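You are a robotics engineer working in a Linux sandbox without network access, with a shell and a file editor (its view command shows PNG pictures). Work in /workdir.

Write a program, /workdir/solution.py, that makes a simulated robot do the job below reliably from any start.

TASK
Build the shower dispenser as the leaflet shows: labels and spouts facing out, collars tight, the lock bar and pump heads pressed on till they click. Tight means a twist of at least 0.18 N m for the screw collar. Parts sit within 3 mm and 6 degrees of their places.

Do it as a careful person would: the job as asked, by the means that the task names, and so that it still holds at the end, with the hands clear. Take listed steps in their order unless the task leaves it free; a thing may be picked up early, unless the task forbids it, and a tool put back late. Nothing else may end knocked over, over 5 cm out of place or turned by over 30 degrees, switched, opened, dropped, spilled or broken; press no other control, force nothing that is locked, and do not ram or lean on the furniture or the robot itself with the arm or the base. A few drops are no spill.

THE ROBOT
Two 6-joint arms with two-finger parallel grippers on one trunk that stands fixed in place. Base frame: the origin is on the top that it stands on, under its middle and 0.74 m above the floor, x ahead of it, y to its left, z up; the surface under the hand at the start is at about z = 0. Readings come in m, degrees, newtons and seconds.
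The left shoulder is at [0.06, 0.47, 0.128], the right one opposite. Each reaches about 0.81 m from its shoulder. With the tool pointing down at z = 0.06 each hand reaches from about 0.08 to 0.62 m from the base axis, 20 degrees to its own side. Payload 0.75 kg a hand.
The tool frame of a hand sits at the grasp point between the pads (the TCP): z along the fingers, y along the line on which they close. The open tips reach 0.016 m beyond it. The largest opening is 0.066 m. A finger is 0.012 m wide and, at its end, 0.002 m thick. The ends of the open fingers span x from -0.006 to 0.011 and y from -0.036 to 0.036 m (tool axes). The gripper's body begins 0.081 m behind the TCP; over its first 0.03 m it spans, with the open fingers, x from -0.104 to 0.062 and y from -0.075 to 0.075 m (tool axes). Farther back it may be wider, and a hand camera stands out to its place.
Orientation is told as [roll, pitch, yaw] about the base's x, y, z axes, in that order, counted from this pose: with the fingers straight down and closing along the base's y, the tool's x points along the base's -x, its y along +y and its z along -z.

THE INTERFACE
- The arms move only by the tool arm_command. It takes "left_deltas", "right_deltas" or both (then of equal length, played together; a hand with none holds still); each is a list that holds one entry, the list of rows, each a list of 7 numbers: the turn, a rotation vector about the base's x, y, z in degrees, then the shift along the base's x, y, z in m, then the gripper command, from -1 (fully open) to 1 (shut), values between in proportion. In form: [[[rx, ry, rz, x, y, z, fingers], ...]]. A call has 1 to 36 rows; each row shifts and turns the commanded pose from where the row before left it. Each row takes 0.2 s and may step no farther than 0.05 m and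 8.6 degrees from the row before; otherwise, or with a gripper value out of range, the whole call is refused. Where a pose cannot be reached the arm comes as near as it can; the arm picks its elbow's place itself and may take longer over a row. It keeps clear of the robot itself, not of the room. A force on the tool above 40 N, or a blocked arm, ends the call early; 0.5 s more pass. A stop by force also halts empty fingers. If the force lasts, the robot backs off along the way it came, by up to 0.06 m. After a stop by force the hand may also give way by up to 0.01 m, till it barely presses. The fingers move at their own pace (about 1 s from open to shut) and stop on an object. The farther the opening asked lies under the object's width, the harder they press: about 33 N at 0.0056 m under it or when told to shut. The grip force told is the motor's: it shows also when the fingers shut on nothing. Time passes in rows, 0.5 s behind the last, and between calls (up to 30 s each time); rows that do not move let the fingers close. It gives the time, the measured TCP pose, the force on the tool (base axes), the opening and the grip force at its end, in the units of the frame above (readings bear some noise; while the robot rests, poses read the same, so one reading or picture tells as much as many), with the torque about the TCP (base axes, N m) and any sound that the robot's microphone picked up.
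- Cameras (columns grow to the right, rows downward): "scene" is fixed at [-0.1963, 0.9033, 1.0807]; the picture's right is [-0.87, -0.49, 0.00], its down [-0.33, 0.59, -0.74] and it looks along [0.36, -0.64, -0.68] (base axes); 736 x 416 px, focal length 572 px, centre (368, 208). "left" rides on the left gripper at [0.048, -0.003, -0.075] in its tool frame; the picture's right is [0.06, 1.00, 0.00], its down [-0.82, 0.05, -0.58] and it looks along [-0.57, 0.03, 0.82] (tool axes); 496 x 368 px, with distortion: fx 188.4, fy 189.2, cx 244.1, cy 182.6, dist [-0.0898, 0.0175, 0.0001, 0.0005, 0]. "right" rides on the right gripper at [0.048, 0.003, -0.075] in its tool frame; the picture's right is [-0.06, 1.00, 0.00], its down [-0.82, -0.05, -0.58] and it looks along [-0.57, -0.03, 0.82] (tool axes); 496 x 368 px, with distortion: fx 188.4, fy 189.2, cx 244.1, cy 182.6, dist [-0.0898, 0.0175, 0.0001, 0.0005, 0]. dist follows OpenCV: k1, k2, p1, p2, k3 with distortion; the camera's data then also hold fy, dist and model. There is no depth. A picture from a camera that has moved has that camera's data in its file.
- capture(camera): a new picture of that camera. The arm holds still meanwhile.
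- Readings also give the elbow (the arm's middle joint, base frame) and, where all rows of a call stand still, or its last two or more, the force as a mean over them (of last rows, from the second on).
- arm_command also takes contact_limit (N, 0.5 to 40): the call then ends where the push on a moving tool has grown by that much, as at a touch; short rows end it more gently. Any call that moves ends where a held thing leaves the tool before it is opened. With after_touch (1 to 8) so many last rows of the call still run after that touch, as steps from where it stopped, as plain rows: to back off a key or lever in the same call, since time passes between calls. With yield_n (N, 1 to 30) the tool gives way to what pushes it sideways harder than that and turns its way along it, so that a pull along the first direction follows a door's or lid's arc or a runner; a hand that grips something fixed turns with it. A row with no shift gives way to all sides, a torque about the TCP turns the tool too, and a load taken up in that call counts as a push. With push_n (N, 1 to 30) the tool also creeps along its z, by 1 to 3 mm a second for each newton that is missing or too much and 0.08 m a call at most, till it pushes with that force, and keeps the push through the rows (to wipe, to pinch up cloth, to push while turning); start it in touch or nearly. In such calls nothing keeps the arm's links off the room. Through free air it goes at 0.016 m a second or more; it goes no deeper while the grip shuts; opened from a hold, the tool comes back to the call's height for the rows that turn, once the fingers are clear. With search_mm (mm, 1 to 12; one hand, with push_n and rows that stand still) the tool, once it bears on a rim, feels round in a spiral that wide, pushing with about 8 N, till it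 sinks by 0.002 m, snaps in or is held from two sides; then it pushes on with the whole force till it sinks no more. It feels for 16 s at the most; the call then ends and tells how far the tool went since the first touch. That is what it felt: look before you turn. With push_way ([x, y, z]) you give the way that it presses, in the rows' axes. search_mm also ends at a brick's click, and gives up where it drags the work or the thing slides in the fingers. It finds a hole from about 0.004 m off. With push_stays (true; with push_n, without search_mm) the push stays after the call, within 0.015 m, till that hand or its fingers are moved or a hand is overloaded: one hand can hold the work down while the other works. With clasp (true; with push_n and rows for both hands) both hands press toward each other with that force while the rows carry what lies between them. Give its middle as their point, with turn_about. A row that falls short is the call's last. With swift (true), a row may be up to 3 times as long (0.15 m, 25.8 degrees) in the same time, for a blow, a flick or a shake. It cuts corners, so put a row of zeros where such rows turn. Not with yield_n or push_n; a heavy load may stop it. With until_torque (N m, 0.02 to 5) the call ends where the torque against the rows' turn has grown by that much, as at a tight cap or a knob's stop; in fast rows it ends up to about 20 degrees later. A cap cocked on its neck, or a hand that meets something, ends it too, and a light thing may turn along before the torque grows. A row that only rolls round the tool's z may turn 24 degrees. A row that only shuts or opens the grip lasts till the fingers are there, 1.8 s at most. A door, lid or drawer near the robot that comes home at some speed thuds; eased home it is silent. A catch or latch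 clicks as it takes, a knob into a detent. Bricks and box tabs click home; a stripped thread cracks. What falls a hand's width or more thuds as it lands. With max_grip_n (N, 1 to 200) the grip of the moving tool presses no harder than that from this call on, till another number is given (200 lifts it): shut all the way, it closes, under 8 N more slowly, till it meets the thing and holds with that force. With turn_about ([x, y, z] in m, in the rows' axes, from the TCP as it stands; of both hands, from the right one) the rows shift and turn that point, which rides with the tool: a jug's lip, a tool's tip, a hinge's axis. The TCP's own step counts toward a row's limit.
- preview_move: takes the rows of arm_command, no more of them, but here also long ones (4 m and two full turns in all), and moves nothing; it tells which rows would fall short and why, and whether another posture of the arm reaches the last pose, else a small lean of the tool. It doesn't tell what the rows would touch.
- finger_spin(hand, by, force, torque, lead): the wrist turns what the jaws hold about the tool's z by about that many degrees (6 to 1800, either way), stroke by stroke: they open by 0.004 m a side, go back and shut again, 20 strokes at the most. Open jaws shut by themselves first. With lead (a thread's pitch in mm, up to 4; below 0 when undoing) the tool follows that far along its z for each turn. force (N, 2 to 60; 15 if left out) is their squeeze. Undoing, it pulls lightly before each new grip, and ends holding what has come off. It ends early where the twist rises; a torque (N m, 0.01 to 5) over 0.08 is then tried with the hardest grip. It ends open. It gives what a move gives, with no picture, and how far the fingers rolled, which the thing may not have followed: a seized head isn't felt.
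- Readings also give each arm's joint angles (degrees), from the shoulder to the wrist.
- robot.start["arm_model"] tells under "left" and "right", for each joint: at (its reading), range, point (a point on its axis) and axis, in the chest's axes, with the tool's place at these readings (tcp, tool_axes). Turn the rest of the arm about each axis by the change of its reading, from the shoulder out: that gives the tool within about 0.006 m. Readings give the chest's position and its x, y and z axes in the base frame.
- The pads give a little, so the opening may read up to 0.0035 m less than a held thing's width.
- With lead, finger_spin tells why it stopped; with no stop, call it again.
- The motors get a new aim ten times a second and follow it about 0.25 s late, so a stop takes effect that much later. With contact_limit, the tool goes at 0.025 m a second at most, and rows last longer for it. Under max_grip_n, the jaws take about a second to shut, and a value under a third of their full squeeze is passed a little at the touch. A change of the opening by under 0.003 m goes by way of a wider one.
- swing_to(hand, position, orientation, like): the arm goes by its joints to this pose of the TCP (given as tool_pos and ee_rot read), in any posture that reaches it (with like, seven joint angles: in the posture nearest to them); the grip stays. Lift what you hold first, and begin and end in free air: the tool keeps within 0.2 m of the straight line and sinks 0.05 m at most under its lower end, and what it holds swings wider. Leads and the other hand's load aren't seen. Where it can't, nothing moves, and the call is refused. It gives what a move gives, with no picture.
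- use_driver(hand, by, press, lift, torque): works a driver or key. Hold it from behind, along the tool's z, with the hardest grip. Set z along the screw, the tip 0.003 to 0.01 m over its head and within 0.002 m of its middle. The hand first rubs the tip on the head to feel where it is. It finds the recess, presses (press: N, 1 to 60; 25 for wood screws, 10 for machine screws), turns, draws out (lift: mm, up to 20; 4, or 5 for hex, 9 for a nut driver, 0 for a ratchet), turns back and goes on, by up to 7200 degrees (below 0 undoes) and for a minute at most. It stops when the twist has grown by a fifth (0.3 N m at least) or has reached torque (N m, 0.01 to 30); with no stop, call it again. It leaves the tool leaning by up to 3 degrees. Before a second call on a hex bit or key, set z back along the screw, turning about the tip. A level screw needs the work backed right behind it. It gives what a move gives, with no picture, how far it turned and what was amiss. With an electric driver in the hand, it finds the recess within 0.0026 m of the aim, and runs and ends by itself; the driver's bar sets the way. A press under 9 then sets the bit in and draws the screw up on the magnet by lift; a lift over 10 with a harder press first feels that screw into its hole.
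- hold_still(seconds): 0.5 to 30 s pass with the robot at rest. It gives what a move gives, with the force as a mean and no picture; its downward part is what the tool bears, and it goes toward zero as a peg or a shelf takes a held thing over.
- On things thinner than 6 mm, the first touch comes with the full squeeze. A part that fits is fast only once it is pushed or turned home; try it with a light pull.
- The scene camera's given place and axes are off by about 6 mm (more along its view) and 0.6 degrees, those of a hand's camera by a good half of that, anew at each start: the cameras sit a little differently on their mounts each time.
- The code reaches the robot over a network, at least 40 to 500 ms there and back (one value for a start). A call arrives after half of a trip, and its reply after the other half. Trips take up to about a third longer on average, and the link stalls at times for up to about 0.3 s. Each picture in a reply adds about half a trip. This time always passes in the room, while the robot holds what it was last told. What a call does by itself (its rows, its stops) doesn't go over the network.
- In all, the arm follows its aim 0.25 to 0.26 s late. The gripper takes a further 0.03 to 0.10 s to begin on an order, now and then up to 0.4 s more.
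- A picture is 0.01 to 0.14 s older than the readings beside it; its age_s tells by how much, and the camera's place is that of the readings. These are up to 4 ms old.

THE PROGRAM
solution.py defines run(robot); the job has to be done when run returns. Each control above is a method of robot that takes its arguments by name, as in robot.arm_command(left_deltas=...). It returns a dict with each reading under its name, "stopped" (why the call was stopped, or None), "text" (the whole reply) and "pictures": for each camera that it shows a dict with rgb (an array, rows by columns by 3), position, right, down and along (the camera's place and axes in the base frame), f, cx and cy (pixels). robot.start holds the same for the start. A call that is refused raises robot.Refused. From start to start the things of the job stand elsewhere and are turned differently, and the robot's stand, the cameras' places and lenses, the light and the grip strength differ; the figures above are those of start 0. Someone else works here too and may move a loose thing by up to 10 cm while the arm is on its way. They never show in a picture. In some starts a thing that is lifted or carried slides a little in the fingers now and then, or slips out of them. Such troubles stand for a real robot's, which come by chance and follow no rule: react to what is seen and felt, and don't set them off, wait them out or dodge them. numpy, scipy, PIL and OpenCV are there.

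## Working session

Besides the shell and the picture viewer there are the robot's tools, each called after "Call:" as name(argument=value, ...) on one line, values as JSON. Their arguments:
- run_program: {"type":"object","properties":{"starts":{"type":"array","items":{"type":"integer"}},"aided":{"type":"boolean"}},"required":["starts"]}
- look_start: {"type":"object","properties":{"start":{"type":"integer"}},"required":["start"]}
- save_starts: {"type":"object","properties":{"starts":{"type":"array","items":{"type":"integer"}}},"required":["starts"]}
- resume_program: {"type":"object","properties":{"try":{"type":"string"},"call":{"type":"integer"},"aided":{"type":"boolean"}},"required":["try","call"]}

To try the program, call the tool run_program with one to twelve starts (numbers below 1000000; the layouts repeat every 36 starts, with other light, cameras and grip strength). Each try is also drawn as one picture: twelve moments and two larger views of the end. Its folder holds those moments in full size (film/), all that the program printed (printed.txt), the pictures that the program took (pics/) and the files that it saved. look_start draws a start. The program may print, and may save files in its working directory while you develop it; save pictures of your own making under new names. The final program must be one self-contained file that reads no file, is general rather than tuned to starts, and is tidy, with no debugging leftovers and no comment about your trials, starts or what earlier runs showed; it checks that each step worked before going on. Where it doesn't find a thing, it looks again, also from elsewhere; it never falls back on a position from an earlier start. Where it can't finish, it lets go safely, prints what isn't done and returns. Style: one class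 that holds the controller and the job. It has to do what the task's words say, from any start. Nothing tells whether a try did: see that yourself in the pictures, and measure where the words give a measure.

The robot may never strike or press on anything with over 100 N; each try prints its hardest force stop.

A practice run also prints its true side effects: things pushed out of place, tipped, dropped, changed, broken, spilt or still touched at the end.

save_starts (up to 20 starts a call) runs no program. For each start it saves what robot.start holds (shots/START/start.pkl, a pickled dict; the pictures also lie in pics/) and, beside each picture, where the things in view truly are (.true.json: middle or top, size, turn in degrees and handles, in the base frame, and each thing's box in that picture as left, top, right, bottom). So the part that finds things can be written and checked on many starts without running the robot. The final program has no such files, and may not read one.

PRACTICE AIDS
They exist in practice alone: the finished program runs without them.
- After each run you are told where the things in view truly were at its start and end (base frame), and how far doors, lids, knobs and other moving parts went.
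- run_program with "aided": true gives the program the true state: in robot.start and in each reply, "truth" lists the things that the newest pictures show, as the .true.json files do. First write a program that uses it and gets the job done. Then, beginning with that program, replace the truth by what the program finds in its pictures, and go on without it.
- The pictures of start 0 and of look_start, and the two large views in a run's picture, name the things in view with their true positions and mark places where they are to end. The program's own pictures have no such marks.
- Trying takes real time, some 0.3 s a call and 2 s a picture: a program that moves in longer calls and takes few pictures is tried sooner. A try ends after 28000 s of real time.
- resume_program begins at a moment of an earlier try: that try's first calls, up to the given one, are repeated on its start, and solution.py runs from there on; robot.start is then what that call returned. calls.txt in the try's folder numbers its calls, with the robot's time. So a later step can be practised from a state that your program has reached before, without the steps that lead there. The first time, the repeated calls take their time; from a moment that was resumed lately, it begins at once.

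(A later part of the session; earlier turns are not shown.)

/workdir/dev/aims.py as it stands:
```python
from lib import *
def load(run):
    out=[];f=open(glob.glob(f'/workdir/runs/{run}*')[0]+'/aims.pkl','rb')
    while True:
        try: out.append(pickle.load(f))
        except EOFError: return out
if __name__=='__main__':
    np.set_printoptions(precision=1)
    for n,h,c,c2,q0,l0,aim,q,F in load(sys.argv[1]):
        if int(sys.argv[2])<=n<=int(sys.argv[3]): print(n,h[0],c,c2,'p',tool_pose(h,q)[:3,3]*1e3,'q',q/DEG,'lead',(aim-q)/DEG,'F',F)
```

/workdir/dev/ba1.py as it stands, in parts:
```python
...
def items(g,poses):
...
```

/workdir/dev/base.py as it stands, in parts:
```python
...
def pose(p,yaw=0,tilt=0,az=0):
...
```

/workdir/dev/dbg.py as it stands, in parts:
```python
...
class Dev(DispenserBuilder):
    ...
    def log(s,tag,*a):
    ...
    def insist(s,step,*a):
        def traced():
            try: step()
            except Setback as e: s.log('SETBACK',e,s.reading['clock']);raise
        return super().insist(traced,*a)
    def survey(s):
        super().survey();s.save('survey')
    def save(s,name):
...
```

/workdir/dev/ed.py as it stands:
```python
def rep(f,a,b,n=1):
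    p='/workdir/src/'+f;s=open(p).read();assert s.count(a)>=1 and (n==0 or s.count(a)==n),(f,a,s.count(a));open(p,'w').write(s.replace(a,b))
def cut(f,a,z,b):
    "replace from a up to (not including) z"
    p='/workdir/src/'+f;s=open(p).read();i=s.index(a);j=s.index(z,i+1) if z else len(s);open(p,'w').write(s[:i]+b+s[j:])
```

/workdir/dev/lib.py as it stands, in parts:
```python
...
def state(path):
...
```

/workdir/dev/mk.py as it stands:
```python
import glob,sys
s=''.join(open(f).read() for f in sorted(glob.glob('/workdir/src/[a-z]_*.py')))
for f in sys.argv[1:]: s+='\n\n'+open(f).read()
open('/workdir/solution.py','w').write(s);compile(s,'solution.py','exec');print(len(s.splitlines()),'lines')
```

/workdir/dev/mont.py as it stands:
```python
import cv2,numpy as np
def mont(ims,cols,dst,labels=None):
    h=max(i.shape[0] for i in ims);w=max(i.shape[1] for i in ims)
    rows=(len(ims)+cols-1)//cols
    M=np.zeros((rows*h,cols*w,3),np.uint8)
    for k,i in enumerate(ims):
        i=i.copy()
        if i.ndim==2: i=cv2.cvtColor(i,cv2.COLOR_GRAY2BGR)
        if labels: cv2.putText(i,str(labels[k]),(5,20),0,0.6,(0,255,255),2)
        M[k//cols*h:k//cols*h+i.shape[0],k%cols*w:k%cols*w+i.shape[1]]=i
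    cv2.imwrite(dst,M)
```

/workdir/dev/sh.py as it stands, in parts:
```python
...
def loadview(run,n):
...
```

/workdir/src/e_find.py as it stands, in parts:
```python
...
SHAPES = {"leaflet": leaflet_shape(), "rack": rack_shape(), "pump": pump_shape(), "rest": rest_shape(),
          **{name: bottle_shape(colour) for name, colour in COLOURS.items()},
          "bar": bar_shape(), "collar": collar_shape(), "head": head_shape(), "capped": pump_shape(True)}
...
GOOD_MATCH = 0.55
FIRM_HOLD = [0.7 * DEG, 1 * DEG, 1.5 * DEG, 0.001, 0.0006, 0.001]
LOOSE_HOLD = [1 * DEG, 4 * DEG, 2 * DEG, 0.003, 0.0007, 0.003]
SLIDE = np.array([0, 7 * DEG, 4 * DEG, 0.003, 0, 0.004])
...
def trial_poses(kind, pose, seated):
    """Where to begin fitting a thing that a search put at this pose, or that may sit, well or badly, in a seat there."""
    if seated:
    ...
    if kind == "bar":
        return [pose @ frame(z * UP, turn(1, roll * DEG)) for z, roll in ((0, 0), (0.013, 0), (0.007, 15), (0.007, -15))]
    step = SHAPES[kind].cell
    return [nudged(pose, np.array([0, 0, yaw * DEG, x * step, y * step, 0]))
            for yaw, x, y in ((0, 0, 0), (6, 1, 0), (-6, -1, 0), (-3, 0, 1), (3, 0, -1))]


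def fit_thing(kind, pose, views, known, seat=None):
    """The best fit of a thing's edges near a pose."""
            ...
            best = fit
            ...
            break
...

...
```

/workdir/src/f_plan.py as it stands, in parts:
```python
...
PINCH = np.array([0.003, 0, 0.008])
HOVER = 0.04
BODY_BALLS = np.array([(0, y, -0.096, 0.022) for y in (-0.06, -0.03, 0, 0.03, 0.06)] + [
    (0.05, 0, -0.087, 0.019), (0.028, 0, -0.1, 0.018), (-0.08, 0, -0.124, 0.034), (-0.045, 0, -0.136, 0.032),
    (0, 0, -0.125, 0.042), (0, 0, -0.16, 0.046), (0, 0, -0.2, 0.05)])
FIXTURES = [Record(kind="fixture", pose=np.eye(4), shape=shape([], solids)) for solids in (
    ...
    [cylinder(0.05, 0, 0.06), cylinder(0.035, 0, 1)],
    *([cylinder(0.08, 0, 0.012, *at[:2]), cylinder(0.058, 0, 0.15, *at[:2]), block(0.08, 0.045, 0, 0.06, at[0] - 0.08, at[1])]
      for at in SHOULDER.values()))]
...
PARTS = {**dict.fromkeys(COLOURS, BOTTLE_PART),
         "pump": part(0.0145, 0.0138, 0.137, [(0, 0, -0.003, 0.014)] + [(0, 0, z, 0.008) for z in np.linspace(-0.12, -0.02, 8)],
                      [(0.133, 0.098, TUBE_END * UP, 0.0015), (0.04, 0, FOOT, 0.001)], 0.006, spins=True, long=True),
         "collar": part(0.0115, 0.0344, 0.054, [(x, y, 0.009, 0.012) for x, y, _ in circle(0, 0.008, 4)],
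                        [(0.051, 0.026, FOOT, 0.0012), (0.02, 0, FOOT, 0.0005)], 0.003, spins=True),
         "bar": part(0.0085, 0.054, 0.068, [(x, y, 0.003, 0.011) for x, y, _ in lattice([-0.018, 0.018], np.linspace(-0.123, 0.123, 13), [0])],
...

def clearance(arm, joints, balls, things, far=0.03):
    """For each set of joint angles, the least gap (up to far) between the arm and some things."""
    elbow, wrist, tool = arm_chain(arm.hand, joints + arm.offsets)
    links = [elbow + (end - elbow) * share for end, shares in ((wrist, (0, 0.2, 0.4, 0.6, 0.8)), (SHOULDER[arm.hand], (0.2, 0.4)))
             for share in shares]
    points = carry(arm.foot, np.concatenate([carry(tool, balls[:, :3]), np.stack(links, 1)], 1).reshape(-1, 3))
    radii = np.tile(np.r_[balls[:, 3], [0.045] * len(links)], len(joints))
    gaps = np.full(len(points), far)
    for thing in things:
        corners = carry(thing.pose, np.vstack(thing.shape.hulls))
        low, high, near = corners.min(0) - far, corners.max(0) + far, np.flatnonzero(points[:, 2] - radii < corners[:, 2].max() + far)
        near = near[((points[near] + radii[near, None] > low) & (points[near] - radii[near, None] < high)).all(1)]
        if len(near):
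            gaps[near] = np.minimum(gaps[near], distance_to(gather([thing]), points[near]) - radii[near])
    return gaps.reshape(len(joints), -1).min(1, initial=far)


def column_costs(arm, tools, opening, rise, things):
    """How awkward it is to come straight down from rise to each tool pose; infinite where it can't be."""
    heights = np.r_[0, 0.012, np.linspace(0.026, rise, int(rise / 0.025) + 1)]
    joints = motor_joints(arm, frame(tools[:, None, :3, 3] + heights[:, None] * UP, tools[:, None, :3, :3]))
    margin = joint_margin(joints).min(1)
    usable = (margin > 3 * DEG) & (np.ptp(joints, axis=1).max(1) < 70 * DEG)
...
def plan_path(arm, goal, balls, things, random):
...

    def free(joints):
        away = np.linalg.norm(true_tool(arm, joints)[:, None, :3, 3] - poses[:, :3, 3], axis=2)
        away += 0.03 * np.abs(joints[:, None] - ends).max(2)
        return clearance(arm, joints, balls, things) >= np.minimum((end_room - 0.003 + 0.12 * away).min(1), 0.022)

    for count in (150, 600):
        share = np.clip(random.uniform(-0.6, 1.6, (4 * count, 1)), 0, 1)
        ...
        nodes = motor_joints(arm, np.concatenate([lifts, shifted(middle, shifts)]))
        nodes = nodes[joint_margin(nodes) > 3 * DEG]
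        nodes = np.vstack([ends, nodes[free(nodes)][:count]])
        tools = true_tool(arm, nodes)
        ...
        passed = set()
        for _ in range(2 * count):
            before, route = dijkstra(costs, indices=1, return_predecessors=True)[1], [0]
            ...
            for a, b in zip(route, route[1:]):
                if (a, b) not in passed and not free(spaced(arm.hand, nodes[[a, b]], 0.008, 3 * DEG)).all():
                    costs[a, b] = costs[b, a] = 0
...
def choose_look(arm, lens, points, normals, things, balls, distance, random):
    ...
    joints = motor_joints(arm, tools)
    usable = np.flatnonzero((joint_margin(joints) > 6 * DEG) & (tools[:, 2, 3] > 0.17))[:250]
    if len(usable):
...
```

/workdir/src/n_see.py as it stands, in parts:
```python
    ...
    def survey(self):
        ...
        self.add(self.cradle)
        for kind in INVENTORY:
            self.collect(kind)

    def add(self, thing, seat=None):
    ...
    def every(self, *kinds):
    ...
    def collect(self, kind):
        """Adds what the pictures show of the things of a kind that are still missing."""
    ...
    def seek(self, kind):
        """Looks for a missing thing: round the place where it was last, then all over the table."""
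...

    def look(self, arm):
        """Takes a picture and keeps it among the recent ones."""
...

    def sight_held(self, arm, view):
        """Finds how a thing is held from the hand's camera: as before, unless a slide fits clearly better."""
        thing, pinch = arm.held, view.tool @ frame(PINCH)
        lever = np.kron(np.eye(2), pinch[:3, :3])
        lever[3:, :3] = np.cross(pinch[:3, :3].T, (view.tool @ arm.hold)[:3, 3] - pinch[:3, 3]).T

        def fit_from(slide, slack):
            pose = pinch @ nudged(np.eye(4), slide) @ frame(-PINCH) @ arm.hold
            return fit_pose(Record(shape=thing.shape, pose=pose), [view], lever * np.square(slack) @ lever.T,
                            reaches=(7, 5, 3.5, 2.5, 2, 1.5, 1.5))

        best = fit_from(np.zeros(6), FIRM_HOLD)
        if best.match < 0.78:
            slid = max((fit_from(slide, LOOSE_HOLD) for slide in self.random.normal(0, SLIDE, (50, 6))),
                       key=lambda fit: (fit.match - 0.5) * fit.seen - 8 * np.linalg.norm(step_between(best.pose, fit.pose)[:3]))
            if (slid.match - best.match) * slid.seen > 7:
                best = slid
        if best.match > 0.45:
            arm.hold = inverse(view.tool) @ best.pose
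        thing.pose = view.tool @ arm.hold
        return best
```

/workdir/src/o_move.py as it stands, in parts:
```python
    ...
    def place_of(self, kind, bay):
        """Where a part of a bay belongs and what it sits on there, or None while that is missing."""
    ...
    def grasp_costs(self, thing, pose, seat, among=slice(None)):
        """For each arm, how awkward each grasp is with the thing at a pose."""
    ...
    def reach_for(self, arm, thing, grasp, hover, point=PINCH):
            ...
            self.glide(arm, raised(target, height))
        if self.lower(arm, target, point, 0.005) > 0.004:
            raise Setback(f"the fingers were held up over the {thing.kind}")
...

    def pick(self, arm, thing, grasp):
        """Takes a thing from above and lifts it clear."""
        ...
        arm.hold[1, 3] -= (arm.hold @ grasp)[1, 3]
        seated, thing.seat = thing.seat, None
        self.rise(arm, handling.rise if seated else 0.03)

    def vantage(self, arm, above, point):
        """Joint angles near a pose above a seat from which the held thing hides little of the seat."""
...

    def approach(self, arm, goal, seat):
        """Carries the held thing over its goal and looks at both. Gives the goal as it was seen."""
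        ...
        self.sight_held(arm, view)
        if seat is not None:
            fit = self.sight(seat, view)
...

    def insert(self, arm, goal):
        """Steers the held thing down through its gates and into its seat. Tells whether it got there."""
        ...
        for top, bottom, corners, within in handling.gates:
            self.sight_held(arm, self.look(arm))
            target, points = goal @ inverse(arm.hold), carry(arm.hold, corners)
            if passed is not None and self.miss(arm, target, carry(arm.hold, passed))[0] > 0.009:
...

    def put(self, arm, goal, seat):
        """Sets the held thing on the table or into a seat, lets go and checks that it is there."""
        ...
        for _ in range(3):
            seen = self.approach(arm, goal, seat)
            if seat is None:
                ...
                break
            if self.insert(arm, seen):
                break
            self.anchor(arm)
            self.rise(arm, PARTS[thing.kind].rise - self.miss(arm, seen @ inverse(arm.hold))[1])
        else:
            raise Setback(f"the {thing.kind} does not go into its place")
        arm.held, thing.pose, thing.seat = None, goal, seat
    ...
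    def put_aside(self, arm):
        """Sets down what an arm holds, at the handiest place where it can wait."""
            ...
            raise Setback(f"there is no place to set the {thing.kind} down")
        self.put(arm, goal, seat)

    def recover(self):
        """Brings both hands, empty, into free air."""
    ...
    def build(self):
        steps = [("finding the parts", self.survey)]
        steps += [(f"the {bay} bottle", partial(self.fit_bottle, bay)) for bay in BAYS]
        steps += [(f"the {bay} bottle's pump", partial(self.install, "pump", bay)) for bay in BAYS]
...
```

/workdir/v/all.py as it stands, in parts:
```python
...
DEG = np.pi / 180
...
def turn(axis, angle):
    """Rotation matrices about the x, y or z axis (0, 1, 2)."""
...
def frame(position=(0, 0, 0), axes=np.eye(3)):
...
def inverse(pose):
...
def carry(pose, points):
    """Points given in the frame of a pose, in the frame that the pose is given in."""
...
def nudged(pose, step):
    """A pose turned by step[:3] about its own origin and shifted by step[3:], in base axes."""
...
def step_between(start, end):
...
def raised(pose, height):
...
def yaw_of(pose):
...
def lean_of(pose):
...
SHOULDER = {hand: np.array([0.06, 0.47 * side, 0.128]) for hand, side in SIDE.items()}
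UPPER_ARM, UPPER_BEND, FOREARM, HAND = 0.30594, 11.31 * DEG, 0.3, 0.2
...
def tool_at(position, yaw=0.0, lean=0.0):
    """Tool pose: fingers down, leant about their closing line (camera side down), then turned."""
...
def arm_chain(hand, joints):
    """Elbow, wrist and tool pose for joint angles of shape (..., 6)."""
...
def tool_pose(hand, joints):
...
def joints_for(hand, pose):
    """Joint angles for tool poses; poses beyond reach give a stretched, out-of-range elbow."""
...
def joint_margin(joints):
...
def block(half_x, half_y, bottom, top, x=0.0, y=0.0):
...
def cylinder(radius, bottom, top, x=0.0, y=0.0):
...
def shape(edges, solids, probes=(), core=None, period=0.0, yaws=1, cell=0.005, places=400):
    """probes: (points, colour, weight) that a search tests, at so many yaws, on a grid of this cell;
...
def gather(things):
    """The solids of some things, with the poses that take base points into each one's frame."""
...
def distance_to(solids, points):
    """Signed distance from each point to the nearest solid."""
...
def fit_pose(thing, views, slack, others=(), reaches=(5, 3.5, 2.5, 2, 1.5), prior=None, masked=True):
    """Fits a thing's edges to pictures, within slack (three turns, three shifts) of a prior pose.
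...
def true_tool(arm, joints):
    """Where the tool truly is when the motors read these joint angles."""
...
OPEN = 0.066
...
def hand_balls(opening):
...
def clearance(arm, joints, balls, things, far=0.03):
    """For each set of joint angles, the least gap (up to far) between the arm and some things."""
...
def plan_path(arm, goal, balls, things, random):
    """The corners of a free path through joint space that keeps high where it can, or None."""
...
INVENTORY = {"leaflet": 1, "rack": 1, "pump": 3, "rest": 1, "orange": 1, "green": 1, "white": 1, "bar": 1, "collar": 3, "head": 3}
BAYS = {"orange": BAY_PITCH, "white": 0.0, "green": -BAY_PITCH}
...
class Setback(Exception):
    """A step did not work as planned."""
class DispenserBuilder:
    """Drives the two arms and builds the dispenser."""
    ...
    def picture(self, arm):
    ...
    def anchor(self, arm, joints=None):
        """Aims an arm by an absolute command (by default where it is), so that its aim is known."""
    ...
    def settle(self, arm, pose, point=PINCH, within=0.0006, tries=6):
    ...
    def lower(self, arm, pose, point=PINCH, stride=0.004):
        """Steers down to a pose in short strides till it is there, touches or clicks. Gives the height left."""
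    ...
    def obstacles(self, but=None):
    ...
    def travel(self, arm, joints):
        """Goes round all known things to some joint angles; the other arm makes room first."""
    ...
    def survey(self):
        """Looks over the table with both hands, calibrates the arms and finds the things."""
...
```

View /workdir/v/a.png

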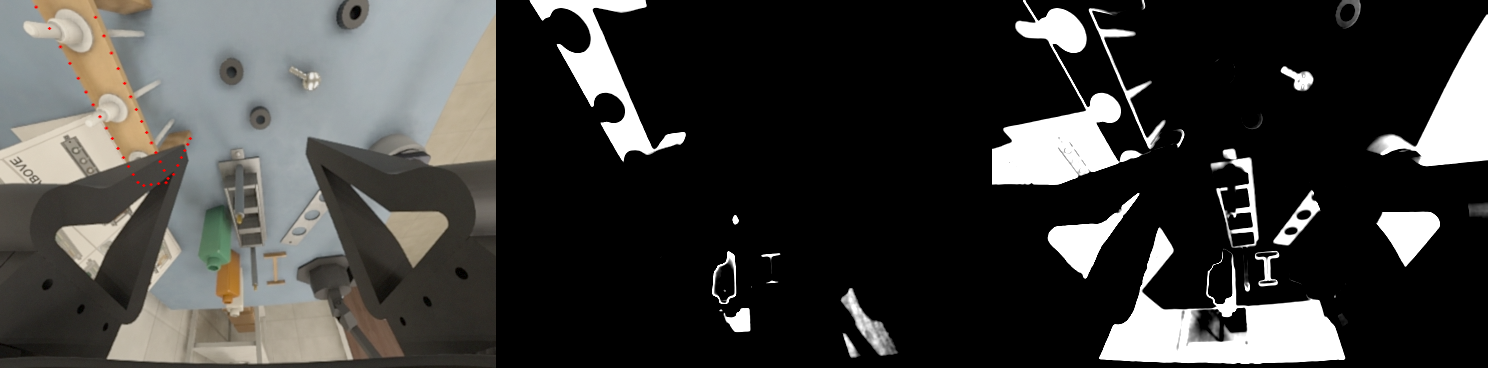

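```bash
cd /workdir; cat > dev/ex10.py <<'E'
import pickle
def run(robot):
    B=DispenserBuilder(robot);arm=B.arms['right'];r=np.random.default_rng(1);out=[]
    q0=joints_for('right',tool_at((.34,-.47,.25),0));B.anchor(arm,q0);P0=tool_pose('right',q0)
    while len(out)<500:
        h=r.uniform(-60,115)*DEG;d=r.uniform(.11,.27);z=r.choice([.02,.03,.06,.15,.22])
        T=tool_at(np.r_[SHOULDER['right'][:2]+d*np.array([np.cos(h),np.sin(h)]),z],r.uniform(-np.pi,np.pi),r.choice([0,10,20,30,40,50,60,-15,-30])*DEG)
        q=joints_for('right',T)
        if not joint_margin(q)>3*DEG: continue
        qm=q.copy();qm[1:5]=q0[1:5];qs=np.vstack([np.linspace(q0,qm,5),np.linspace(qm,q,4)[1:]]);Ps=tool_pose('right',qs)
        g=float(1-2*r.choice([.043,.066])/OPEN)
        rows=[[*(s[:3]/DEG).tolist(),*s[3:].tolist(),g] for s in (step_between(a,b) for a,b in zip(Ps,Ps[1:]))]
        try: t=robot.preview_move(right_deltas=[rows])['text']
        except robot.Refused as e: t='REFUSED '+str(e)
        out.append((q,g,t))
    pickle.dump(out,open('pv.pkl','wb'))
E
python3 dev/mk.py dev/ex10.py
```

```text
1759 lines
```

Call:
run_program(starts=[7], aided=true)

```text
start 7: the program ran to its end; ended at 29 s after 501 calls; force stops 0; side effects: none; picture: runs/026_start7/film.png
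truly, at the start (base frame, m): orange dispenser bottle middle [0.104, 0.172, 0.071], turned 83.0 degrees; dip tube pump middle [0.395, -0.28, 0.094], turned -90.0 degrees; white dispenser bottle middle [0.28, 0.136, 0.071], turned -8.0 degrees; dip tube pump middle [0.395, -0.34, 0.094], turned -90.0 degrees; green dispenser bottle middle [0.151, 0.003, 0.071], turned 174.0 degrees; dip tube pump middle [0.395, -0.4, 0.094], turned -90.0 degrees; screw collar middle [0.387, 0.042, 0.009], turned 147.0 degrees; pump head middle [0.072, -0.32, 0.011], turned -138.0 degrees; screw collar middle [0.151, -0.216, 0.009], turned -135.0 degrees; pump head middle [0.219, -0.35, 0.011], turned -96.0 degrees; screw collar middle [0.29, -0.534, 0.009], turned 14.0 degrees; pump head middle [0.29, -0.385, 0.011], turned 157.0 degrees; lock bar middle [0.249, 0.371, 0.017], turned -95.0 degrees; leaflet middle [0.635, 0.087, 0.133], turned -83.0 degrees
truly, at the end (base frame, m): orange dispenser bottle middle [0.104, 0.172, 0.071], turned 83.0 degrees; dip tube pump middle [0.395, -0.28, 0.094], turned -90.0 degrees; white dispenser bottle middle [0.28, 0.136, 0.071], turned -8.0 degrees; dip tube pump middle [0.395, -0.34, 0.094], turned -90.0 degrees; green dispenser bottle middle [0.151, 0.003, 0.071], turned 174.0 degrees; dip tube pump middle [0.395, -0.4, 0.094], turned -90.0 degrees; screw collar middle [0.387, 0.042, 0.009], turned 147.0 degrees; pump head middle [0.072, -0.32, 0.011], turned -138.0 degrees; screw collar middle [0.151, -0.216, 0.009], turned -135.0 degrees; pump head middle [0.219, -0.35, 0.011], turned -96.0 degrees; screw collar middle [0.29, -0.534, 0.009], turned 14.0 degrees; pump head middle [0.29, -0.385, 0.011], turned 157.0 degrees; lock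 bar middle [0.249, 0.371, 0.017], turned -95.0 degrees; leaflet middle [0.635, 0.087, 0.133], turned -83.0 degrees
```

```bash
cd /workdir; python3 - <<'E'
import pickle,re,collections
o=pickle.load(open('runs/026_start7/pv.pkl','rb'))
c=collections.Counter(re.sub(r'[-\d.]+','#',t)[:330] for q,g,t in o)
for k,v in c.most_common(6): print(v,k)
print([t for q,g,t in o if 'short' in t][3][:600])
E
```

```text
404 every row is in reach
60 right hand would fall short: row # (row #: the arm would meet the robot's body; short by # m and # degrees; no clear posture reaches the last pose from here)
35 right hand would fall short: row # (row #: the arm would meet the robot's body; short by # m and # degrees; no clear posture reaches the last pose from here; it does with the tool turned by [#, #, #] degrees about the base axes)
1 right hand would fall short: row #, # (row #: the arm would meet the robot's body; short by # m and # degrees; no clear posture reaches the last pose from here)
right hand would fall short: row 7 (row 7: the arm would meet the robot's body; short by 0.032 m and 8.0 degrees; no clear posture reaches the last pose from here; it does with the tool turned by [-25.0, 0.0, 16.0] degrees about the base axes)
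```

```bash
cd /workdir; cat > dev/t.py <<'E'
from lib import *
from scipy.optimize import differential_evolution as de
o=pickle.load(open('runs/026_start7/pv.pkl','rb'));Q=np.array([x[0] for x in o]);bad=np.array(['short' in x[2] for x in o]);op=[(1-x[1])/2*OPEN for x in o]
extra=np.array([[99,-20.9,153.4,-20.9,57.7,-48.6],[104.9,-23.5,151.2,-23.1,66.8,136.7],[31.3,-15.9,150.2,-4.9,45.6,14.9],[-47.7,-9.4,146,-7.6,54.6,148.9],[-9.1,-13.5,149.1,-29.1,46.1,101.6]])*DEG
Q=np.r_[Q,extra];op+=[.043,.043,.043,.066,.066]
el,wr,T=arm_chain('right',Q);S=SHOULDER['right']
Bs=np.array([hand_balls(w) for w in op]);P=np.einsum('nij,nkj->nki',T[:,:3,:3],Bs[...,:3])+T[:,None,:3,3]-S;R=Bs[...,3]
P=np.einsum('nji,nkj->nki',turn(2,Q[:,0]),P);E=np.einsum('nji,nj->ni',turn(2,Q[:,0]),el-S)
def seg(a,b):
    d=b-a;t=np.clip(((P-a[:,None])*d[:,None]).sum(2)/(d*d).sum(1)[:,None],0,1);return (np.linalg.norm(P-a[:,None]-t[...,None]*d[:,None],axis=2)-R).min(1)
def cyl(r,top):
    a=np.hypot(P[...,0],P[...,1])-r;b=P[...,2]+.128-top;return (np.hypot(np.maximum(a,0),np.maximum(b,0))+np.minimum(np.maximum(a,b),0)-R).min(1)
n=len(bad);Z=0*E
for name,g in (('cyl15',cyl(0,.15)),('cyl12',cyl(0,.1)),('upper',seg(Z,E)),('col',seg(Z-(0,0,.128),Z+(0,0,.02))),('both',np.minimum(seg(Z-(0,0,.128),Z),seg(Z,E))),('elbow',180*DEG-Q[:,2])):
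    print(name,'bad',np.quantile(g[:n][bad],[.5,.9,.97,1])*1e3,'good',np.quantile(g[:n][~bad],[0,.03,.1,.2])*1e3,g[n:]*1e3)
g=np.minimum(seg(Z-(0,0,.128),Z),seg(Z,E))
for k in np.argsort(-g[:n]*bad)[:12]: print((Q[k]/DEG).round(),round(g[k]*1e3),round(seg(Z,E)[k]*1e3),T[k,2,3].round(2),o[k][2].split('short by')[1][:26])
E
python3 dev/t.py
```

```text
cyl15 bad [ 73.83 104.35 110.59 120.21] good [ 48.61  77.85  92.51 113.  ] [ 80.96  79.96 122.66 115.52 127.77]
cyl12 bad [ 77.57 105.34 112.09 120.21] good [ 58.16  89.2  110.37 125.83] [ 84.59  90.16 123.   126.46 129.56]
upper bad [ 77.19 106.56 110.98 119.07] good [ 54.    83.07  95.22 114.66] [ 80.96  81.67 123.82 114.22 127.84]
col bad [ 73.83 104.35 110.59 120.21] good [ 50.11  78.16  92.79 113.61] [ 80.96  79.96 122.66 115.65 127.77]
both bad [ 74.86 104.16 107.49 119.07] good [ 54.    83.07  95.22 113.61] [ 80.96  81.67 122.66 114.22 127.77]
elbow bad [413.18 548.89 618.64 726.86] good [277.83 380.24 484.26 588.82] [464.26 502.65 520.11 593.41 539.31]
[ 60.   9. 138. -26.  88. 164.] 119 119 0.06  0.015 m and 4.0 degrees; 
[  30.   -4.  141.   18.   80. -160.] 111 113 0.06  0.011 m and 2.0 degrees; 
[  92.  -13.  149.   19.   58. -139.] 110 111 0.03  0.007 m and 1.0 degrees; 
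[ 73. -13. 145. -17.  74. 155.] 107 107 0.06  0.007 m and 1.0 degrees; 
[-26.  -9. 152. -40.  50. 130.] 107 109 0.02  0.007 m and 1.0 degrees; 
[ 38. -14. 146.  19.  73.  29.] 107 109 0.06  0.02 m and 3.0 degrees; n
[ 92. -22. 148.  -9.  67. -29.] 106 107 0.06  0.007 m and 0.0 degrees; 
[-41. -11. 143.   5.  78.   8.] 105 108 0.06  0.013 m and 2.0 degrees; 
[  12.   -1.  145.   23.   71. -159.] 104 109 0.03  0.026 m and 4.0 degrees; 
[ -11.    6.  149.   44.   66. -158.] 104 112 0.02  0.01 m and 2.0 degrees; n
[114. -14. 150. -19.  58. 139.] 104 104 0.03  0.01 m and 1.0 degrees; n
[  9.  -7. 150.  26.  60.  32.] 104 106 0.02  0.021 m and 3.0 degrees; 
```

```bash
cd /workdir; cat >> dev/t.py <<'E'
print('---')
Tl=np.einsum('nji,njk->nik',turn(2,Q[:,0]),T[:,:3,:3]);Tp=np.einsum('nji,nj->ni',turn(2,Q[:,0]),T[:,:3,3]-S)
def model(x):
    global P,R
    b=np.array([(x[0],0,x[1],x[2]),(x[3],0,x[4],x[5]),(0,x[6],x[7],x[8]),(0,-x[6],x[7],x[8]),(0,.03,0,x[9]),(0,-.03,0,x[9])])
    P=np.einsum('nij,kj->nki',Tl,b[:,:3])+Tp[:,None];R=b[:,3]
    return np.minimum(seg(Z-(0,0,.128),Z+(0,0,x[10]))-.06,seg(Z,E)-x[11])
y=np.where(bad,-1,1)
def cost(x): return np.log1p(np.exp(np.clip(-y*model(x)[:n]/.002,-30,30))).sum()
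r=de(cost,[(.02,.1),(-.16,-.05),(0,.08),(-.12,-.03),(-.16,-.07),(0,.08),(0,.08),(-.16,-.06),(0,.08),(0,.05),(-.08,.06),(0,.07)],maxiter=150,popsize=12,seed=1,tol=.003)
g=model(r.x);print(r.fun,r.x*1e3,'bad',np.quantile(g[:n][bad],[.5,.9,.97,1])*1e3,'good',np.quantile(g[:n][~bad],[0,.03,.1,.2])*1e3,g[n:]*1e3)
E
python3 dev/t.py | sed -n '/---/,$p'
```

```text
---
55.084975212829 [  64.95 -156.62   75.03 -115.77 -160.     49.24   42.79  -60.     80.     50.    -67.46    0.  ] bad [-21.32  -0.99   7.68  11.93] good [-13.55   4.71  19.78  32.31] [-20.1  -15.75  38.82  27.05  32.65]
```

```bash
cd /workdir; cat > dev/t.py <<'E'
from aims import *
for run,n,h in (('025_start3',721,'right'),('025_start7',589,'left')):
    B=state(f'/workdir/runs/{run}/survey.state');a=B.arms[h];q=[x for x in load(run) if x[0]==n][0][7];T=true_tool(a,q)
    print(T[:3,3]*1e3,T[:3,0],T[:3,2])
    for t in B.things:
        if t.kind in('rack','rest','leaflet','bar'):
            g=clearance(a,q[None],hand_balls(.043 if n>700 else .066),[t],.1)[0]
            if g<.05:
                c=carry(inverse(T)@t.pose,np.vstack(t.shape.hulls));c=c[np.argsort(np.linalg.norm(c-((-.08,0,-.12) if n>700 else 0),axis=1))[:3]]
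                print(t.kind,g*1e3,t.pose[:3,3]*1e3,yaw_of(t.pose)/DEG,(c*1e3).tolist().__repr__()[:0],(c*1e3).round())
E
python3 dev/t.py; python3 - <<'E'
import cv2
ims=[cv2.resize(cv2.imread('/workdir/runs/024_start5/pics/000_scene.png')[0:120,300:480],None,fx=4,fy=4,interpolation=2),cv2.resize(cv2.imread('/workdir/runs/024_start5/pics/000_scene.png')[260:380,70:250],None,fx=4,fy=4,interpolation=2)]
import numpy as np
cv2.imwrite('/workdir/v/a.png',(255*(np.hstack(ims)/255.)**.55).astype('uint8'))
E
```

```text
[ 227.7  -376.4    22.85] [-0.95 -0.3  -0.02] [ 0.02  0.01 -1.  ]
rack 2.877447305856741 [ 347.89 -236.69   -0.51] 0.269299450502844  [[-112.   13. -110.]
 [-112.   13. -110.]
 [-112.   13. -102.]]
[248.64 372.05  31.26] [ 0.06  0.94 -0.35] [-0.03 -0.35 -0.94]
bar 5.39767195891579 [248.16 373.96  13.72] -4.609640249407467  [[-13.  26.  17.]
 [-12. -28.  17.]
 [ 24.  27.   3.]]
```

View /workdir/v/a.png

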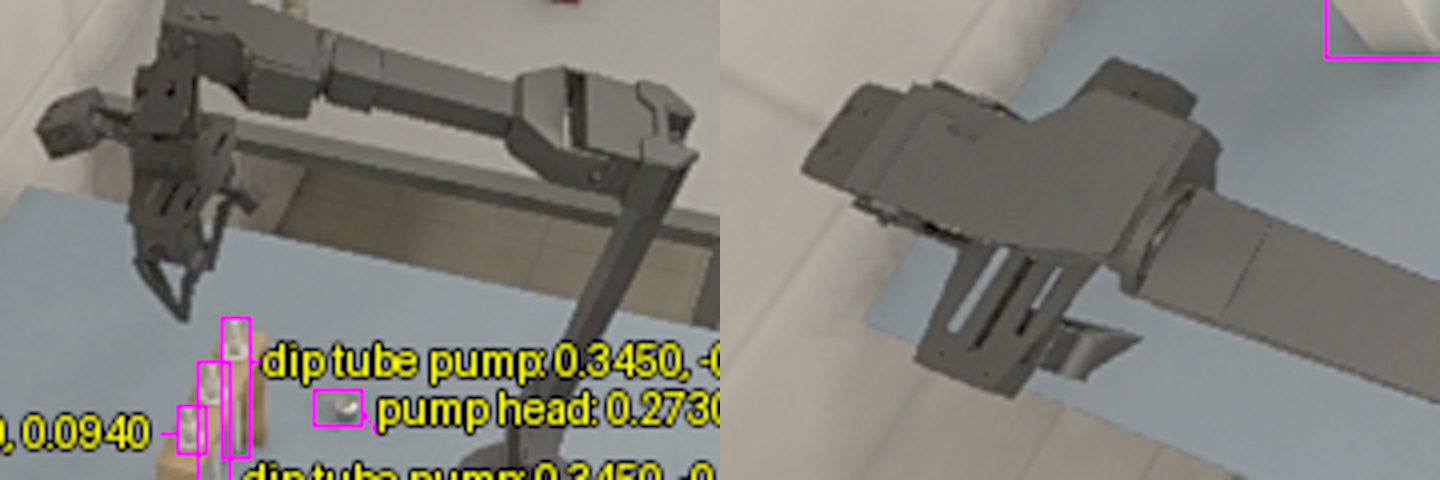

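```bash
cd /workdir; cat > dev/t.py <<'E'
from lib import *
from scipy.optimize import differential_evolution as de
o=pickle.load(open('runs/026_start7/pv.pkl','rb'));Q=np.array([x[0] for x in o]);bad=np.array(['short' in x[2] for x in o]);op=[(1-x[1])/2*OPEN for x in o]
el,wr,T=arm_chain('right',Q);S=SHOULDER['right']
def balls(w):
    b=hand_balls(w);b=b[b[:,0]>-.07];return np.vstack([b,[(-.084,k*.009,-.122,.036) for k in(-1,1)]])
Bs=np.array([balls(w) for w in op]);P=np.einsum('nij,nkj->nki',T[:,:3,:3],Bs[...,:3])+T[:,None,:3,3]-S;R=Bs[...,3];E=el-S;Z=0*E
def seg(a,b):
    d=b-a;t=np.clip(((P-a[:,None])*d[:,None]).sum(2)/(d*d).sum(1)[:,None],0,1);return (np.linalg.norm(P-a[:,None]-t[...,None]*d[:,None],axis=2)-R)
U=seg(Z,E);y=np.where(bad,-1,1);body=np.arange(P.shape[1])>=44
def model(x):
    g=np.minimum(seg(Z-(0,0,.128),Z+(0,0,x[0]))-x[1],U-x[2]);return (g+x[3]*~body).min(1)
def cost(x): return np.log1p(np.exp(np.clip(-y*model(x)/.002,-30,30))).sum()
for lim in ((0,1e-6),(-.03,.03)):
    r=de(cost,[(-.11,.06),(.04,.14),(0.02,.1),lim],maxiter=25,popsize=10,seed=1,tol=.01)
    g=model(r.x);print(r.fun,r.x*1e3,'bad',np.quantile(g[bad],[.5,.9,.97,1])*1e3,'good',np.quantile(g[~bad],[0,.03,.1,.2])*1e3)
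E
python3 dev/t.py
```

```text
89.8304675467545 [-110.    121.51   45.33    0.  ] bad [-16.01   0.7   10.88  15.33] good [-25.65   0.54  19.64  36.71]
65.53462394645032 [-103.07  105.13   22.31  -19.92] bad [-19.54  -0.84   5.49  21.82] good [-14.75   2.77  17.75  35.18]
```

```bash
cd /workdir; sed -i '/^def model/,$d' dev/t.py; cat >> dev/t.py <<'E'
def sd(a,b): return np.hypot(np.maximum(a,0),np.maximum(b,0))+np.minimum(np.maximum(a,b),0)-R
rad=np.hypot(P[...,0],P[...,1]);H=P[...,2]+.128;sq=np.maximum(abs(P[...,0]),abs(P[...,1]))
Pl=np.einsum('nji,nkj->nki',turn(2,Q[:,0]),P)
M={'cyl':lambda x:np.minimum(np.minimum(sd(rad-x[0],H-x[1]),sd(rad-x[2],H-x[3])),U-x[4]).min(1),
'sq':lambda x:np.minimum(np.minimum(sd(sq-x[0],H-x[1]),sd(rad-x[2],H-x[3])),U-x[4]).min(1),
'rot':lambda x:np.minimum(np.minimum(sd(rad-x[0],H-x[1]),sd(np.maximum(Pl[...,0]-x[2],abs(Pl[...,1])-x[5]),H-x[3])),U-x[4]).min(1)}
for k,model in M.items():
    r=de(lambda x:np.log1p(np.exp(np.clip(-y*model(x)/.002,-30,30))).sum(),[(.06,.16),(0,.12),(.03,.13),(.05,.25),(0.0,.1),(.03,.15)],maxiter=40,popsize=10,seed=1,tol=.01)
    g=model(r.x);print(k,round(r.fun),r.x*1e3,'bad',np.quantile(g[bad],[.5,.9,.97,1])*1e3,'good',np.quantile(g[~bad],[0,.03,.1,.2])*1e3)
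E
python3 dev/t.py
```

```text
cyl 36 [120.36  64.13 112.08  79.56  36.58 121.7 ] bad [-16.29  -2.75   4.43   9.02] good [-6.69  1.76 16.59 38.72]
sq 39 [ 83.22  85.37 119.91  63.69   9.41  63.02] bad [-14.8   -2.63   5.07  10.41] good [-6.24  2.1  17.08 39.79]
rot 41 [115.99  79.25  40.22  90.23  34.34  92.22] bad [-17.11  -1.38   4.85  10.36] good [-7.15  1.45 17.56 40.62]
```

```bash
cd /workdir; cat > dev/t.py <<'E'
from ed import *
rep('f_plan.py','(-0.08, 0, -0.124, 0.034), (-0.045, 0, -0.136, 0.032),\n   ','(-0.045, 0, -0.136, 0.032),\n    (-0.084, -0.009, -0.122, 0.036), (-0.084, 0.009, -0.122, 0.036),')
rep('f_plan.py','[cylinder(0.08, 0, 0.012, *at[:2]), cylinder(0.058, 0, 0.15, *at[:2]), block(0.08, 0.045, 0, 0.06, at[0] - 0.08, at[1])]','[cylinder(0.122, 0, 0.076, *at[:2]), cylinder(0.065, 0, 0.17, *at[:2]), block(0.08, 0.045, 0, 0.06, at[0] - 0.08, at[1])]')
cut('f_plan.py','def clearance','def column_costs','''def clearance(arm, joints, balls, things, far=0.03):
    """For each set of joint angles, the least gap (up to far) between the arm and some things, or its hand and itself."""
    elbow, wrist, tool = arm_chain(arm.hand, joints + arm.offsets)
    links = [elbow + (end - elbow) * share for end, shares in ((wrist, (0, 0.2, 0.4, 0.6, 0.8)), (SHOULDER[arm.hand], (0.2, 0.4)))
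             for share in shares]
    centres = carry(tool, balls[:, :3])
    upper, offsets = (elbow - SHOULDER[arm.hand])[:, None], centres - SHOULDER[arm.hand]
    offsets -= upper * np.clip((offsets * upper).sum(2, keepdims=True) / UPPER_ARM ** 2, 0, 1)
    own_gap = (np.linalg.norm(offsets, axis=2) - balls[:, 3]).min(1) - 0.04
    points = carry(arm.foot, np.concatenate([centres, np.stack(links, 1)], 1).reshape(-1, 3))
    radii = np.tile(np.r_[balls[:, 3], [0.045] * len(links)], len(joints))
    gaps = np.full(len(points), far)
    for thing in things:
        corners = carry(thing.pose, np.vstack(thing.shape.hulls))
        low, high, near = corners.min(0) - far, corners.max(0) + far, np.flatnonzero(points[:, 2] - radii < corners[:, 2].max() + far)
        near = near[((points[near] + radii[near, None] > low) & (points[near] - radii[near, None] < high)).all(1)]
        if len(near):
            gaps[near] = np.minimum(gaps[near], distance_to(gather([thing]), points[near]) - radii[near])
    return np.minimum(gaps.reshape(len(joints), len(balls) + len(links)).min(1), own_gap)


''')
cut('e_find.py','    step = SHAPES[kind].cell\n','def fit_thing','''    step, twist = SHAPES[kind].cell, 0.6 * SHAPES[kind].period / SHAPES[kind].yaws
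    return [nudged(pose, np.array([0, 0, yaw * twist, x * step, y * step, 0])) for yaw, x, y in (
        (0, 0, 0), (0, 1, 0), (0, -1, 0), (0, 0, 1), (0, 0, -1), (1, 0.6, 0.6), (-1, -0.6, 0.6), (1, -0.6, -0.6), (-1, 0.6, -0.6))]


''')
cut('n_see.py','    def sight_held',None,'''    def sight_held(self, arm, view):
        """Finds how a thing is held from the hand's camera: as before, unless a slide fits clearly better."""
        thing, pinch = arm.held, view.tool @ frame(PINCH)
        lever = np.kron(np.eye(2), pinch[:3, :3])
        lever[3:, :3] = np.cross(pinch[:3, :3].T, (view.tool @ arm.hold)[:3, 3] - pinch[:3, 3]).T

        def fit_from(slide, slack):
            pose = pinch @ nudged(np.eye(4), slide) @ frame(-PINCH) @ arm.hold
            return fit_pose(Record(shape=thing.shape, pose=pose), [view], lever * np.square(slack) @ lever.T,
                            reaches=(7, 5, 3.5, 2.5, 2, 1.5, 1.5))

        best = fit_from(np.zeros(6), FIRM_HOLD)
        for enough, spread, count in ((0.78, SLIDE, 50), (GOOD_MATCH, SLIDE * (1, 3.5, 1, 1.5, 1, 1.5), 200)):
            if best.match < enough:
                slid = max((fit_from(slide, LOOSE_HOLD) for slide in self.random.normal(0, spread, (count, 6))),
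                           key=lambda fit: (fit.match - 0.5) * fit.seen - 8 * np.linalg.norm(step_between(best.pose, fit.pose)[:3]))
                if (slid.match - best.match) * slid.seen > 7:
                    best = slid
        if best.match > 0.5:
            arm.hold = inverse(view.tool) @ best.pose
        thing.pose = view.tool @ arm.hold
        return best

    def check_hold(self, arm, strict):
        """Looks at the held thing. If strict, it must show clearly and sit much as it was taken. Gives the picture."""
        view = self.look(arm)
        if self.sight_held(arm, view).match <= 0.5:
            self.rise(arm, 0.015)
            view = self.look(arm)
            if self.sight_held(arm, view).match <= 0.5 and strict:
                raise Setback(f"the {arm.held.kind} does not show clearly in the fingers")
        if strict and lean_of(inverse(arm.taken) @ arm.hold) > 14 * DEG:
            raise Setback(f"the {arm.held.kind} has swung in the fingers")
        return view
''')
rep('n_see.py','''        for kind in INVENTORY:
            self.collect(kind)
''','''        for kind in INVENTORY:
            self.collect(kind)
''')
cut('o_move.py','        if self.lower(arm, target, point, 0.005) > 0.004','    def pick','''        left = self.lower(arm, target, point, 0.005)
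        if left > 0.004:
            raise Setback(f"the fingers were held up over the {thing.kind}")
        if left > 0.0008:
            self.rise(arm, 0.001)
            target = raised(target, left + 0.001)
        self.settle(arm, target, point, 0.001, 3)

''')
rep('o_move.py','''        seated, thing.seat = thing.seat, None
        self.rise(arm, handling.rise if seated else 0.03)
''','''        arm.taken, seated, thing.seat = arm.hold, thing.seat, None
        self.rise(arm, handling.rise if seated else 0.03)
        self.check_hold(arm, strict=False)
''')
cut('o_move.py','    def approach','        if seat is not None:','''    def approach(self, arm, goal, seat, strict):
        """Carries the held thing over its goal and looks at both. Gives the goal as it was seen."""
        rise = PARTS[arm.held.kind].rise if seat else HOVER
        self.travel(arm, self.vantage(arm, raised(goal @ inverse(arm.hold), rise + 0.004), goal[:3, 3]))
        view = self.check_hold(arm, strict)
''')
rep('o_move.py','    def insert(self, arm, goal):','    def insert(self, arm, goal, strict):')
rep('o_move.py','''            self.sight_held(arm, self.look(arm))
            target, points''','''            self.check_hold(arm, strict)
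            target, points''')
rep('o_move.py','    def put(self, arm, goal, seat):','    def put(self, arm, goal, seat, strict=True):')
rep('o_move.py','seen = self.approach(arm, goal, seat)','seen = self.approach(arm, goal, seat, strict)')
rep('o_move.py','if self.insert(arm, seen):','if self.insert(arm, seen, strict):')
rep('o_move.py','''        self.put(arm, goal, seat)

    def recover''','''        self.put(arm, goal, seat, strict=False)

    def recover''')
rep('o_move.py','''                self.anchor(arm)
                self.put_aside(arm)''','''                self.anchor(arm)
                if arm.held.pose[2, 3] > 0.1 or arm.held.kind in BAYS:
                    self.rise(arm, 0.02)
                self.put_aside(arm)''')
rep('o_move.py','''        steps = [("finding the parts", self.survey)]
''','''        steps = [("looking over the table", self.survey)]
        steps += [(f"finding the {kind}", partial(self.locate, kind)) for kind in ("rack", *BAYS)]
''')
rep('n_see.py','''    def look(self, arm):''','''    def locate(self, kind):
        if not self.every(kind):
            self.seek(kind)

    def look(self, arm):''')
rep('f_plan.py','(tools[:, 2, 3] > 0.17))','(tools[:, 2, 3] > 0.2))')
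E
python3 dev/t.py; grep -n "arm.held.pose\[2, 3\]" -A2 src/o_move.py; cat > dev/t.py <<'E'
from sh import *
from aims import load
B=state('/workdir/runs/025_start12/survey.state');t0=time.time();B.collect('rack');B.collect('pump');print([t.kind for t in B.things][-4:],time.time()-t0)
B=state('/workdir/runs/025_start7/end.state');B.restless=0
h=min(B.every('head'),key=lambda t:t.pose[0,3]);c=B.grasp_costs(h,h.pose,None);print(c['right'].reshape(9,-1).round(1))
for n in (622,751):
    B=state('/workdir/runs/025_start10/survey.state');v=loadview('025_start10',n);a=B.arms['left'];a.held=B.every('bar')[0];a.hold=loadview('025_start10',622).hold;t0=time.time()
    f=B.sight_held(a,v);print(f.match,f.seen,lean_of(f.pose)/DEG,f.pose[:3,3],time.time()-t0)
E
python3 dev/t.py
```

```text
198:                if arm.held.pose[2, 3] > 0.1 or arm.held.kind in BAYS:
199-                    self.rise(arm, 0.02)
200-                self.put_aside(arm)
['rack', 'pump', 'pump', 'pump'] 4.933609247207642
[[inf inf inf inf inf inf inf inf inf inf]
 [inf inf inf inf inf inf inf inf inf inf]
 [inf inf inf inf inf inf inf inf inf inf]
 [inf inf inf inf inf inf inf inf inf inf]
 [inf inf inf inf inf inf inf inf inf inf]
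 [inf inf inf inf inf inf inf inf inf inf]
 [inf inf inf inf inf inf inf inf inf inf]
 [inf inf inf inf inf 3.2 inf inf inf inf]
 [inf inf inf inf inf 2.  4.  inf inf inf]]
0.64 75 21.306085357968453 [ 0.29 -0.03  0.2 ] 10.551069736480713
0.3948735065180303 64 2.427108513943125 [ 0.3  -0.02  0.2 ] 8.302664756774902
```

```bash
cd /workdir; cat > dev/t.py <<'E'
from ed import *
rep('o_move.py','''                if arm.held.pose[2, 3] > 0.1 or arm.held.kind in BAYS:
                    self.rise(arm, 0.02)
''','')
cut('n_see.py','    def check_hold',None,'''    def check_hold(self, arm):
        """Looks at the held thing. Gives the picture, and whether it shows the thing sitting much as it was taken."""
        view = self.look(arm)
        fit = self.sight_held(arm, view)
        if fit.match <= 0.5:
            self.rise(arm, 0.015)
            view = self.look(arm)
            fit = self.sight_held(arm, view)
        return view, fit.match > 0.5 and lean_of(inverse(arm.taken) @ arm.hold) < 14 * DEG
''')
rep('o_move.py','self.check_hold(arm, strict=False)','self.check_hold(arm)')
rep('o_move.py','''        view = self.check_hold(arm, strict)
''','''        view, sound = self.check_hold(arm)
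        if strict and not sound:
            raise Setback(f"the {arm.held.kind} sits badly in the fingers")
''')
rep('o_move.py','''            self.check_hold(arm, strict)
''','''            if not self.check_hold(arm)[1] and strict:
                return False
''')
s=open('/workdir/dev/dbg.py').read()
s=s.replace("except Setback as e: s.log('SETBACK',e,s.reading['clock']);raise","""except Setback as e:
                s.log('SETBACK',e,s.reading['clock']);s.nf+='not found' in str(e)
                if s.nf>=2 or s.reading['clock']>2400: s.save('end');raise RuntimeError('dev abort')
                raise""").replace("    depth=0\n","    depth=0;nf=0\n")
open('/workdir/dev/dbg.py','w').write(s)
E
python3 dev/t.py; grep "MOVE white" runs/025_start8/log.txt; cat > dev/t.py <<'E'
from sh import *
from aims import load
B=state('/workdir/runs/025_start8/survey.state');B.restless=0;v=loadview('025_start8',104);a=B.arms['left'];a.joints=[x for x in load('025_start8') if x[0]==110][0][7]
for t,u in zip(B.things,v.things): t.pose=u.pose
w=a.held=B.every('white')[0];a.hold=loadview('025_start8',113).hold;a.opening=a.asked=.025
goal=B.place_of('white','white')[0];q=B.vantage(a,raised(goal@inverse(a.hold),.056),goal[:3,3]);print(a.joints/DEG,q/DEG,clearance(a,np.array([a.joints,q]),B.balls(a),B.obstacles(w)))
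for t in B.obstacles(w):
    g=clearance(a,np.array([a.joints,q]),B.balls(a),[t])
    if g.min()<.03: print(t.kind,g*1e3)
for k in range(4):
    t0=time.time();r=plan_path(a,q,B.balls(a),B.obstacles(w),B.random);print(r is not None and len(r),time.time()-t0)
E
python3 dev/t.py
```

```text
97 MOVE white left 0.6 (1 19) (1 19)  t 227
122 MOVE white left 1.0 (7 5) (7 5)  t 302
[-54.51  22.31  70.01  11.14  78.77 -29.56] [-72.09  39.52  34.92   5.15  95.35   5.27] [0.03 0.01]
fixture [25.81 30.  ]
cradle [30.   19.41]
orange [30.   11.35]
6 7.473563194274902
False 16.576793432235718
False 16.461788415908813
5 1.1039001941680908
```

```bash
cd /workdir; cp dev/t.py dev/t2.py; cat > dev/t.py <<'E'
from ed import *
rep('f_plan.py','''    def free(joints):
''','''    def free(joints, room):
''')
rep('f_plan.py','np.minimum((end_room - 0.003 + 0.12 * away).min(1), 0.022)','np.minimum((end_room - 0.003 + 5.5 * room * away).min(1), room)')
rep('f_plan.py','for count in (150, 600):','for count, room in ((150, 0.022), (300, 0.015), (500, 0.008)):')
rep('f_plan.py','''        nodes = nodes[joint_margin(nodes) > 3 * DEG]
        nodes = np.vstack([ends, nodes[free(nodes)][:count]])''','''        nodes[len(lifts)::6] = random.normal(ends[random.integers(2, size=len(nodes))], 9 * DEG)[len(lifts)::6]
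        nodes = nodes[joint_margin(nodes) > 3 * DEG]
        nodes = np.vstack([ends, nodes[free(nodes, room)][:count]])''')
rep('f_plan.py','0.008, 3 * DEG)).all()','0.008, 3 * DEG), room).all()')
rep('f_plan.py','for _ in range(2 * count):','for _ in range(300):')
E
python3 dev/t.py; python3 dev/t2.py | tail -4; grep -h -B6 " feel head True [1-9]" runs/025*/log.txt | grep -v lower | cut -c1-125 | head -20; grep -h "END.*head" runs/025_start5/log.txt;  grep -h "grip_collar\|tighten\|sight/confirm collar" runs/025_start1/log.txt | cut -c1-130 | head -8
```

```text
4 0.18928003311157227
4 0.055025577545166016
4 0.6675882339477539
4 0.23920488357543945
787 held head m0.66/40 [ 0.3 -0.4 -0.7] [0.2 0.1 0.2] T [0.235, 0.02, 0.231] y-93 t2 z0.22 
787 sight/approach pump m0.84/60 [ 0.2  0.2 -0. ] [ 0.9 -1.   0. ] T [0.25, 0.018, 0.106] y-47 t0 z0.024 148.8
789 held head m0.66/41 [ 0.2 -0.2 -0.2] [ 0.1 -0.   0. ] T [0.231, 0.02, 0.227] y-92 t2 z0.216 
815 feel head True 17 (1.3 11.3) [-3.6  0.9  3.3]
--
837 sight/approach pump m0.80/65 [ 0.3 -0.2  0. ] [-0.6 -0.6 -0. ] T [0.25, -0.05, 0.106] y-51 t0 z0.024 148.6
839 held head m0.90/40 [ 0.2  0.1 -1.7] [0.2 0.4 0.8] T [0.239, -0.047, 0.219] y-91 t1 z0.208 
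851   # arm_command {'heard': 'pop'}
855   # arm_command {'heard': 'snap'}
855 feel head True 8 (1.6 7.2) [3.  1.6 2.6]
--
959   # arm_command {'heard': 'snap'}
959 feel head True 76 (1.9 14.0) [-0.2 -0.4  0. ]
--
677 sight/approach pump m0.77/65 [ 0.1 -0.1  0. ] [ 0.3 -0.5  0.1] T [0.3, -0.1, 0.106] y-39 t0 z0.024 149.0
679 held head m0.83/40 [ 0.2 -0.2  1.7] [ 0.  -0.1  0. ] T [0.286, -0.099, 0.225] y-87 t5 z0.213 
711 feel head True 27 (1.4 13.7) [ 0.4 -0.5  3.7]
806 END pump head [0.238, -0.082, 0.186] -90.0 1 [0.175, 0.197]
806 END pump head [0.237, -0.217, 0.186] -93.0 1 [0.175, 0.197]
806 END pump head [0.239, -0.151, 0.188] -88.0 3 [0.176, 0.2]
377 sight/confirm collar m0.86/59 [-0.7 -0.2 -1.7] [-0.6  0.7 -1.6] T [0.299, -0.031, 0.152] y33 t0 z0.143 142.6
386 sight/grip_collar collar m0.66/57 [ 0.8 -1.2  0. ] [0.3 0.2 0.6] T [0.299, -0.031, 0.152] y33 t0 z0.143 143.4
392 sight/grip_collar collar m0.74/57 [-0.2 -0.6 -0. ] [ 1.2 -1.5  0. ] T [0.3, -0.032, 0.15] y144 t0 z0.141 141.3
402 sight/grip_collar collar m0.72/56 [-0.1 -1.1 -0. ] [-0.1  0.4  0.1] T [0.3, -0.032, 0.148] y-108 t0 z0.139 139.3
413 sight/grip_collar collar m0.73/57 [0.6 1.2 0. ] [ 0.1 -0.4 -1. ] T [0.3, -0.032, 0.146] y28 t0 z0.137 137.2
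426 sight/confirm collar m0.83/42 [-0.2  0.1 -3.2] [ 0.2  0.2 -0.7] T [0.3, -0.032, 0.146] y19 t0 z0.137 136.5
463 sight/confirm collar m0.95/55 [-0.1 -0.1  0.8] [-1.   0.5 -2.1] T [0.301, -0.1, 0.152] y-144 t0 z0.143 142.0
471 sight/grip_collar collar m0.74/51 [ 0.2 -0.5  0.2] [0.2 0.1 0.7] T [0.301, -0.1, 0.152] y-144 t0 z0.143 143.1
```

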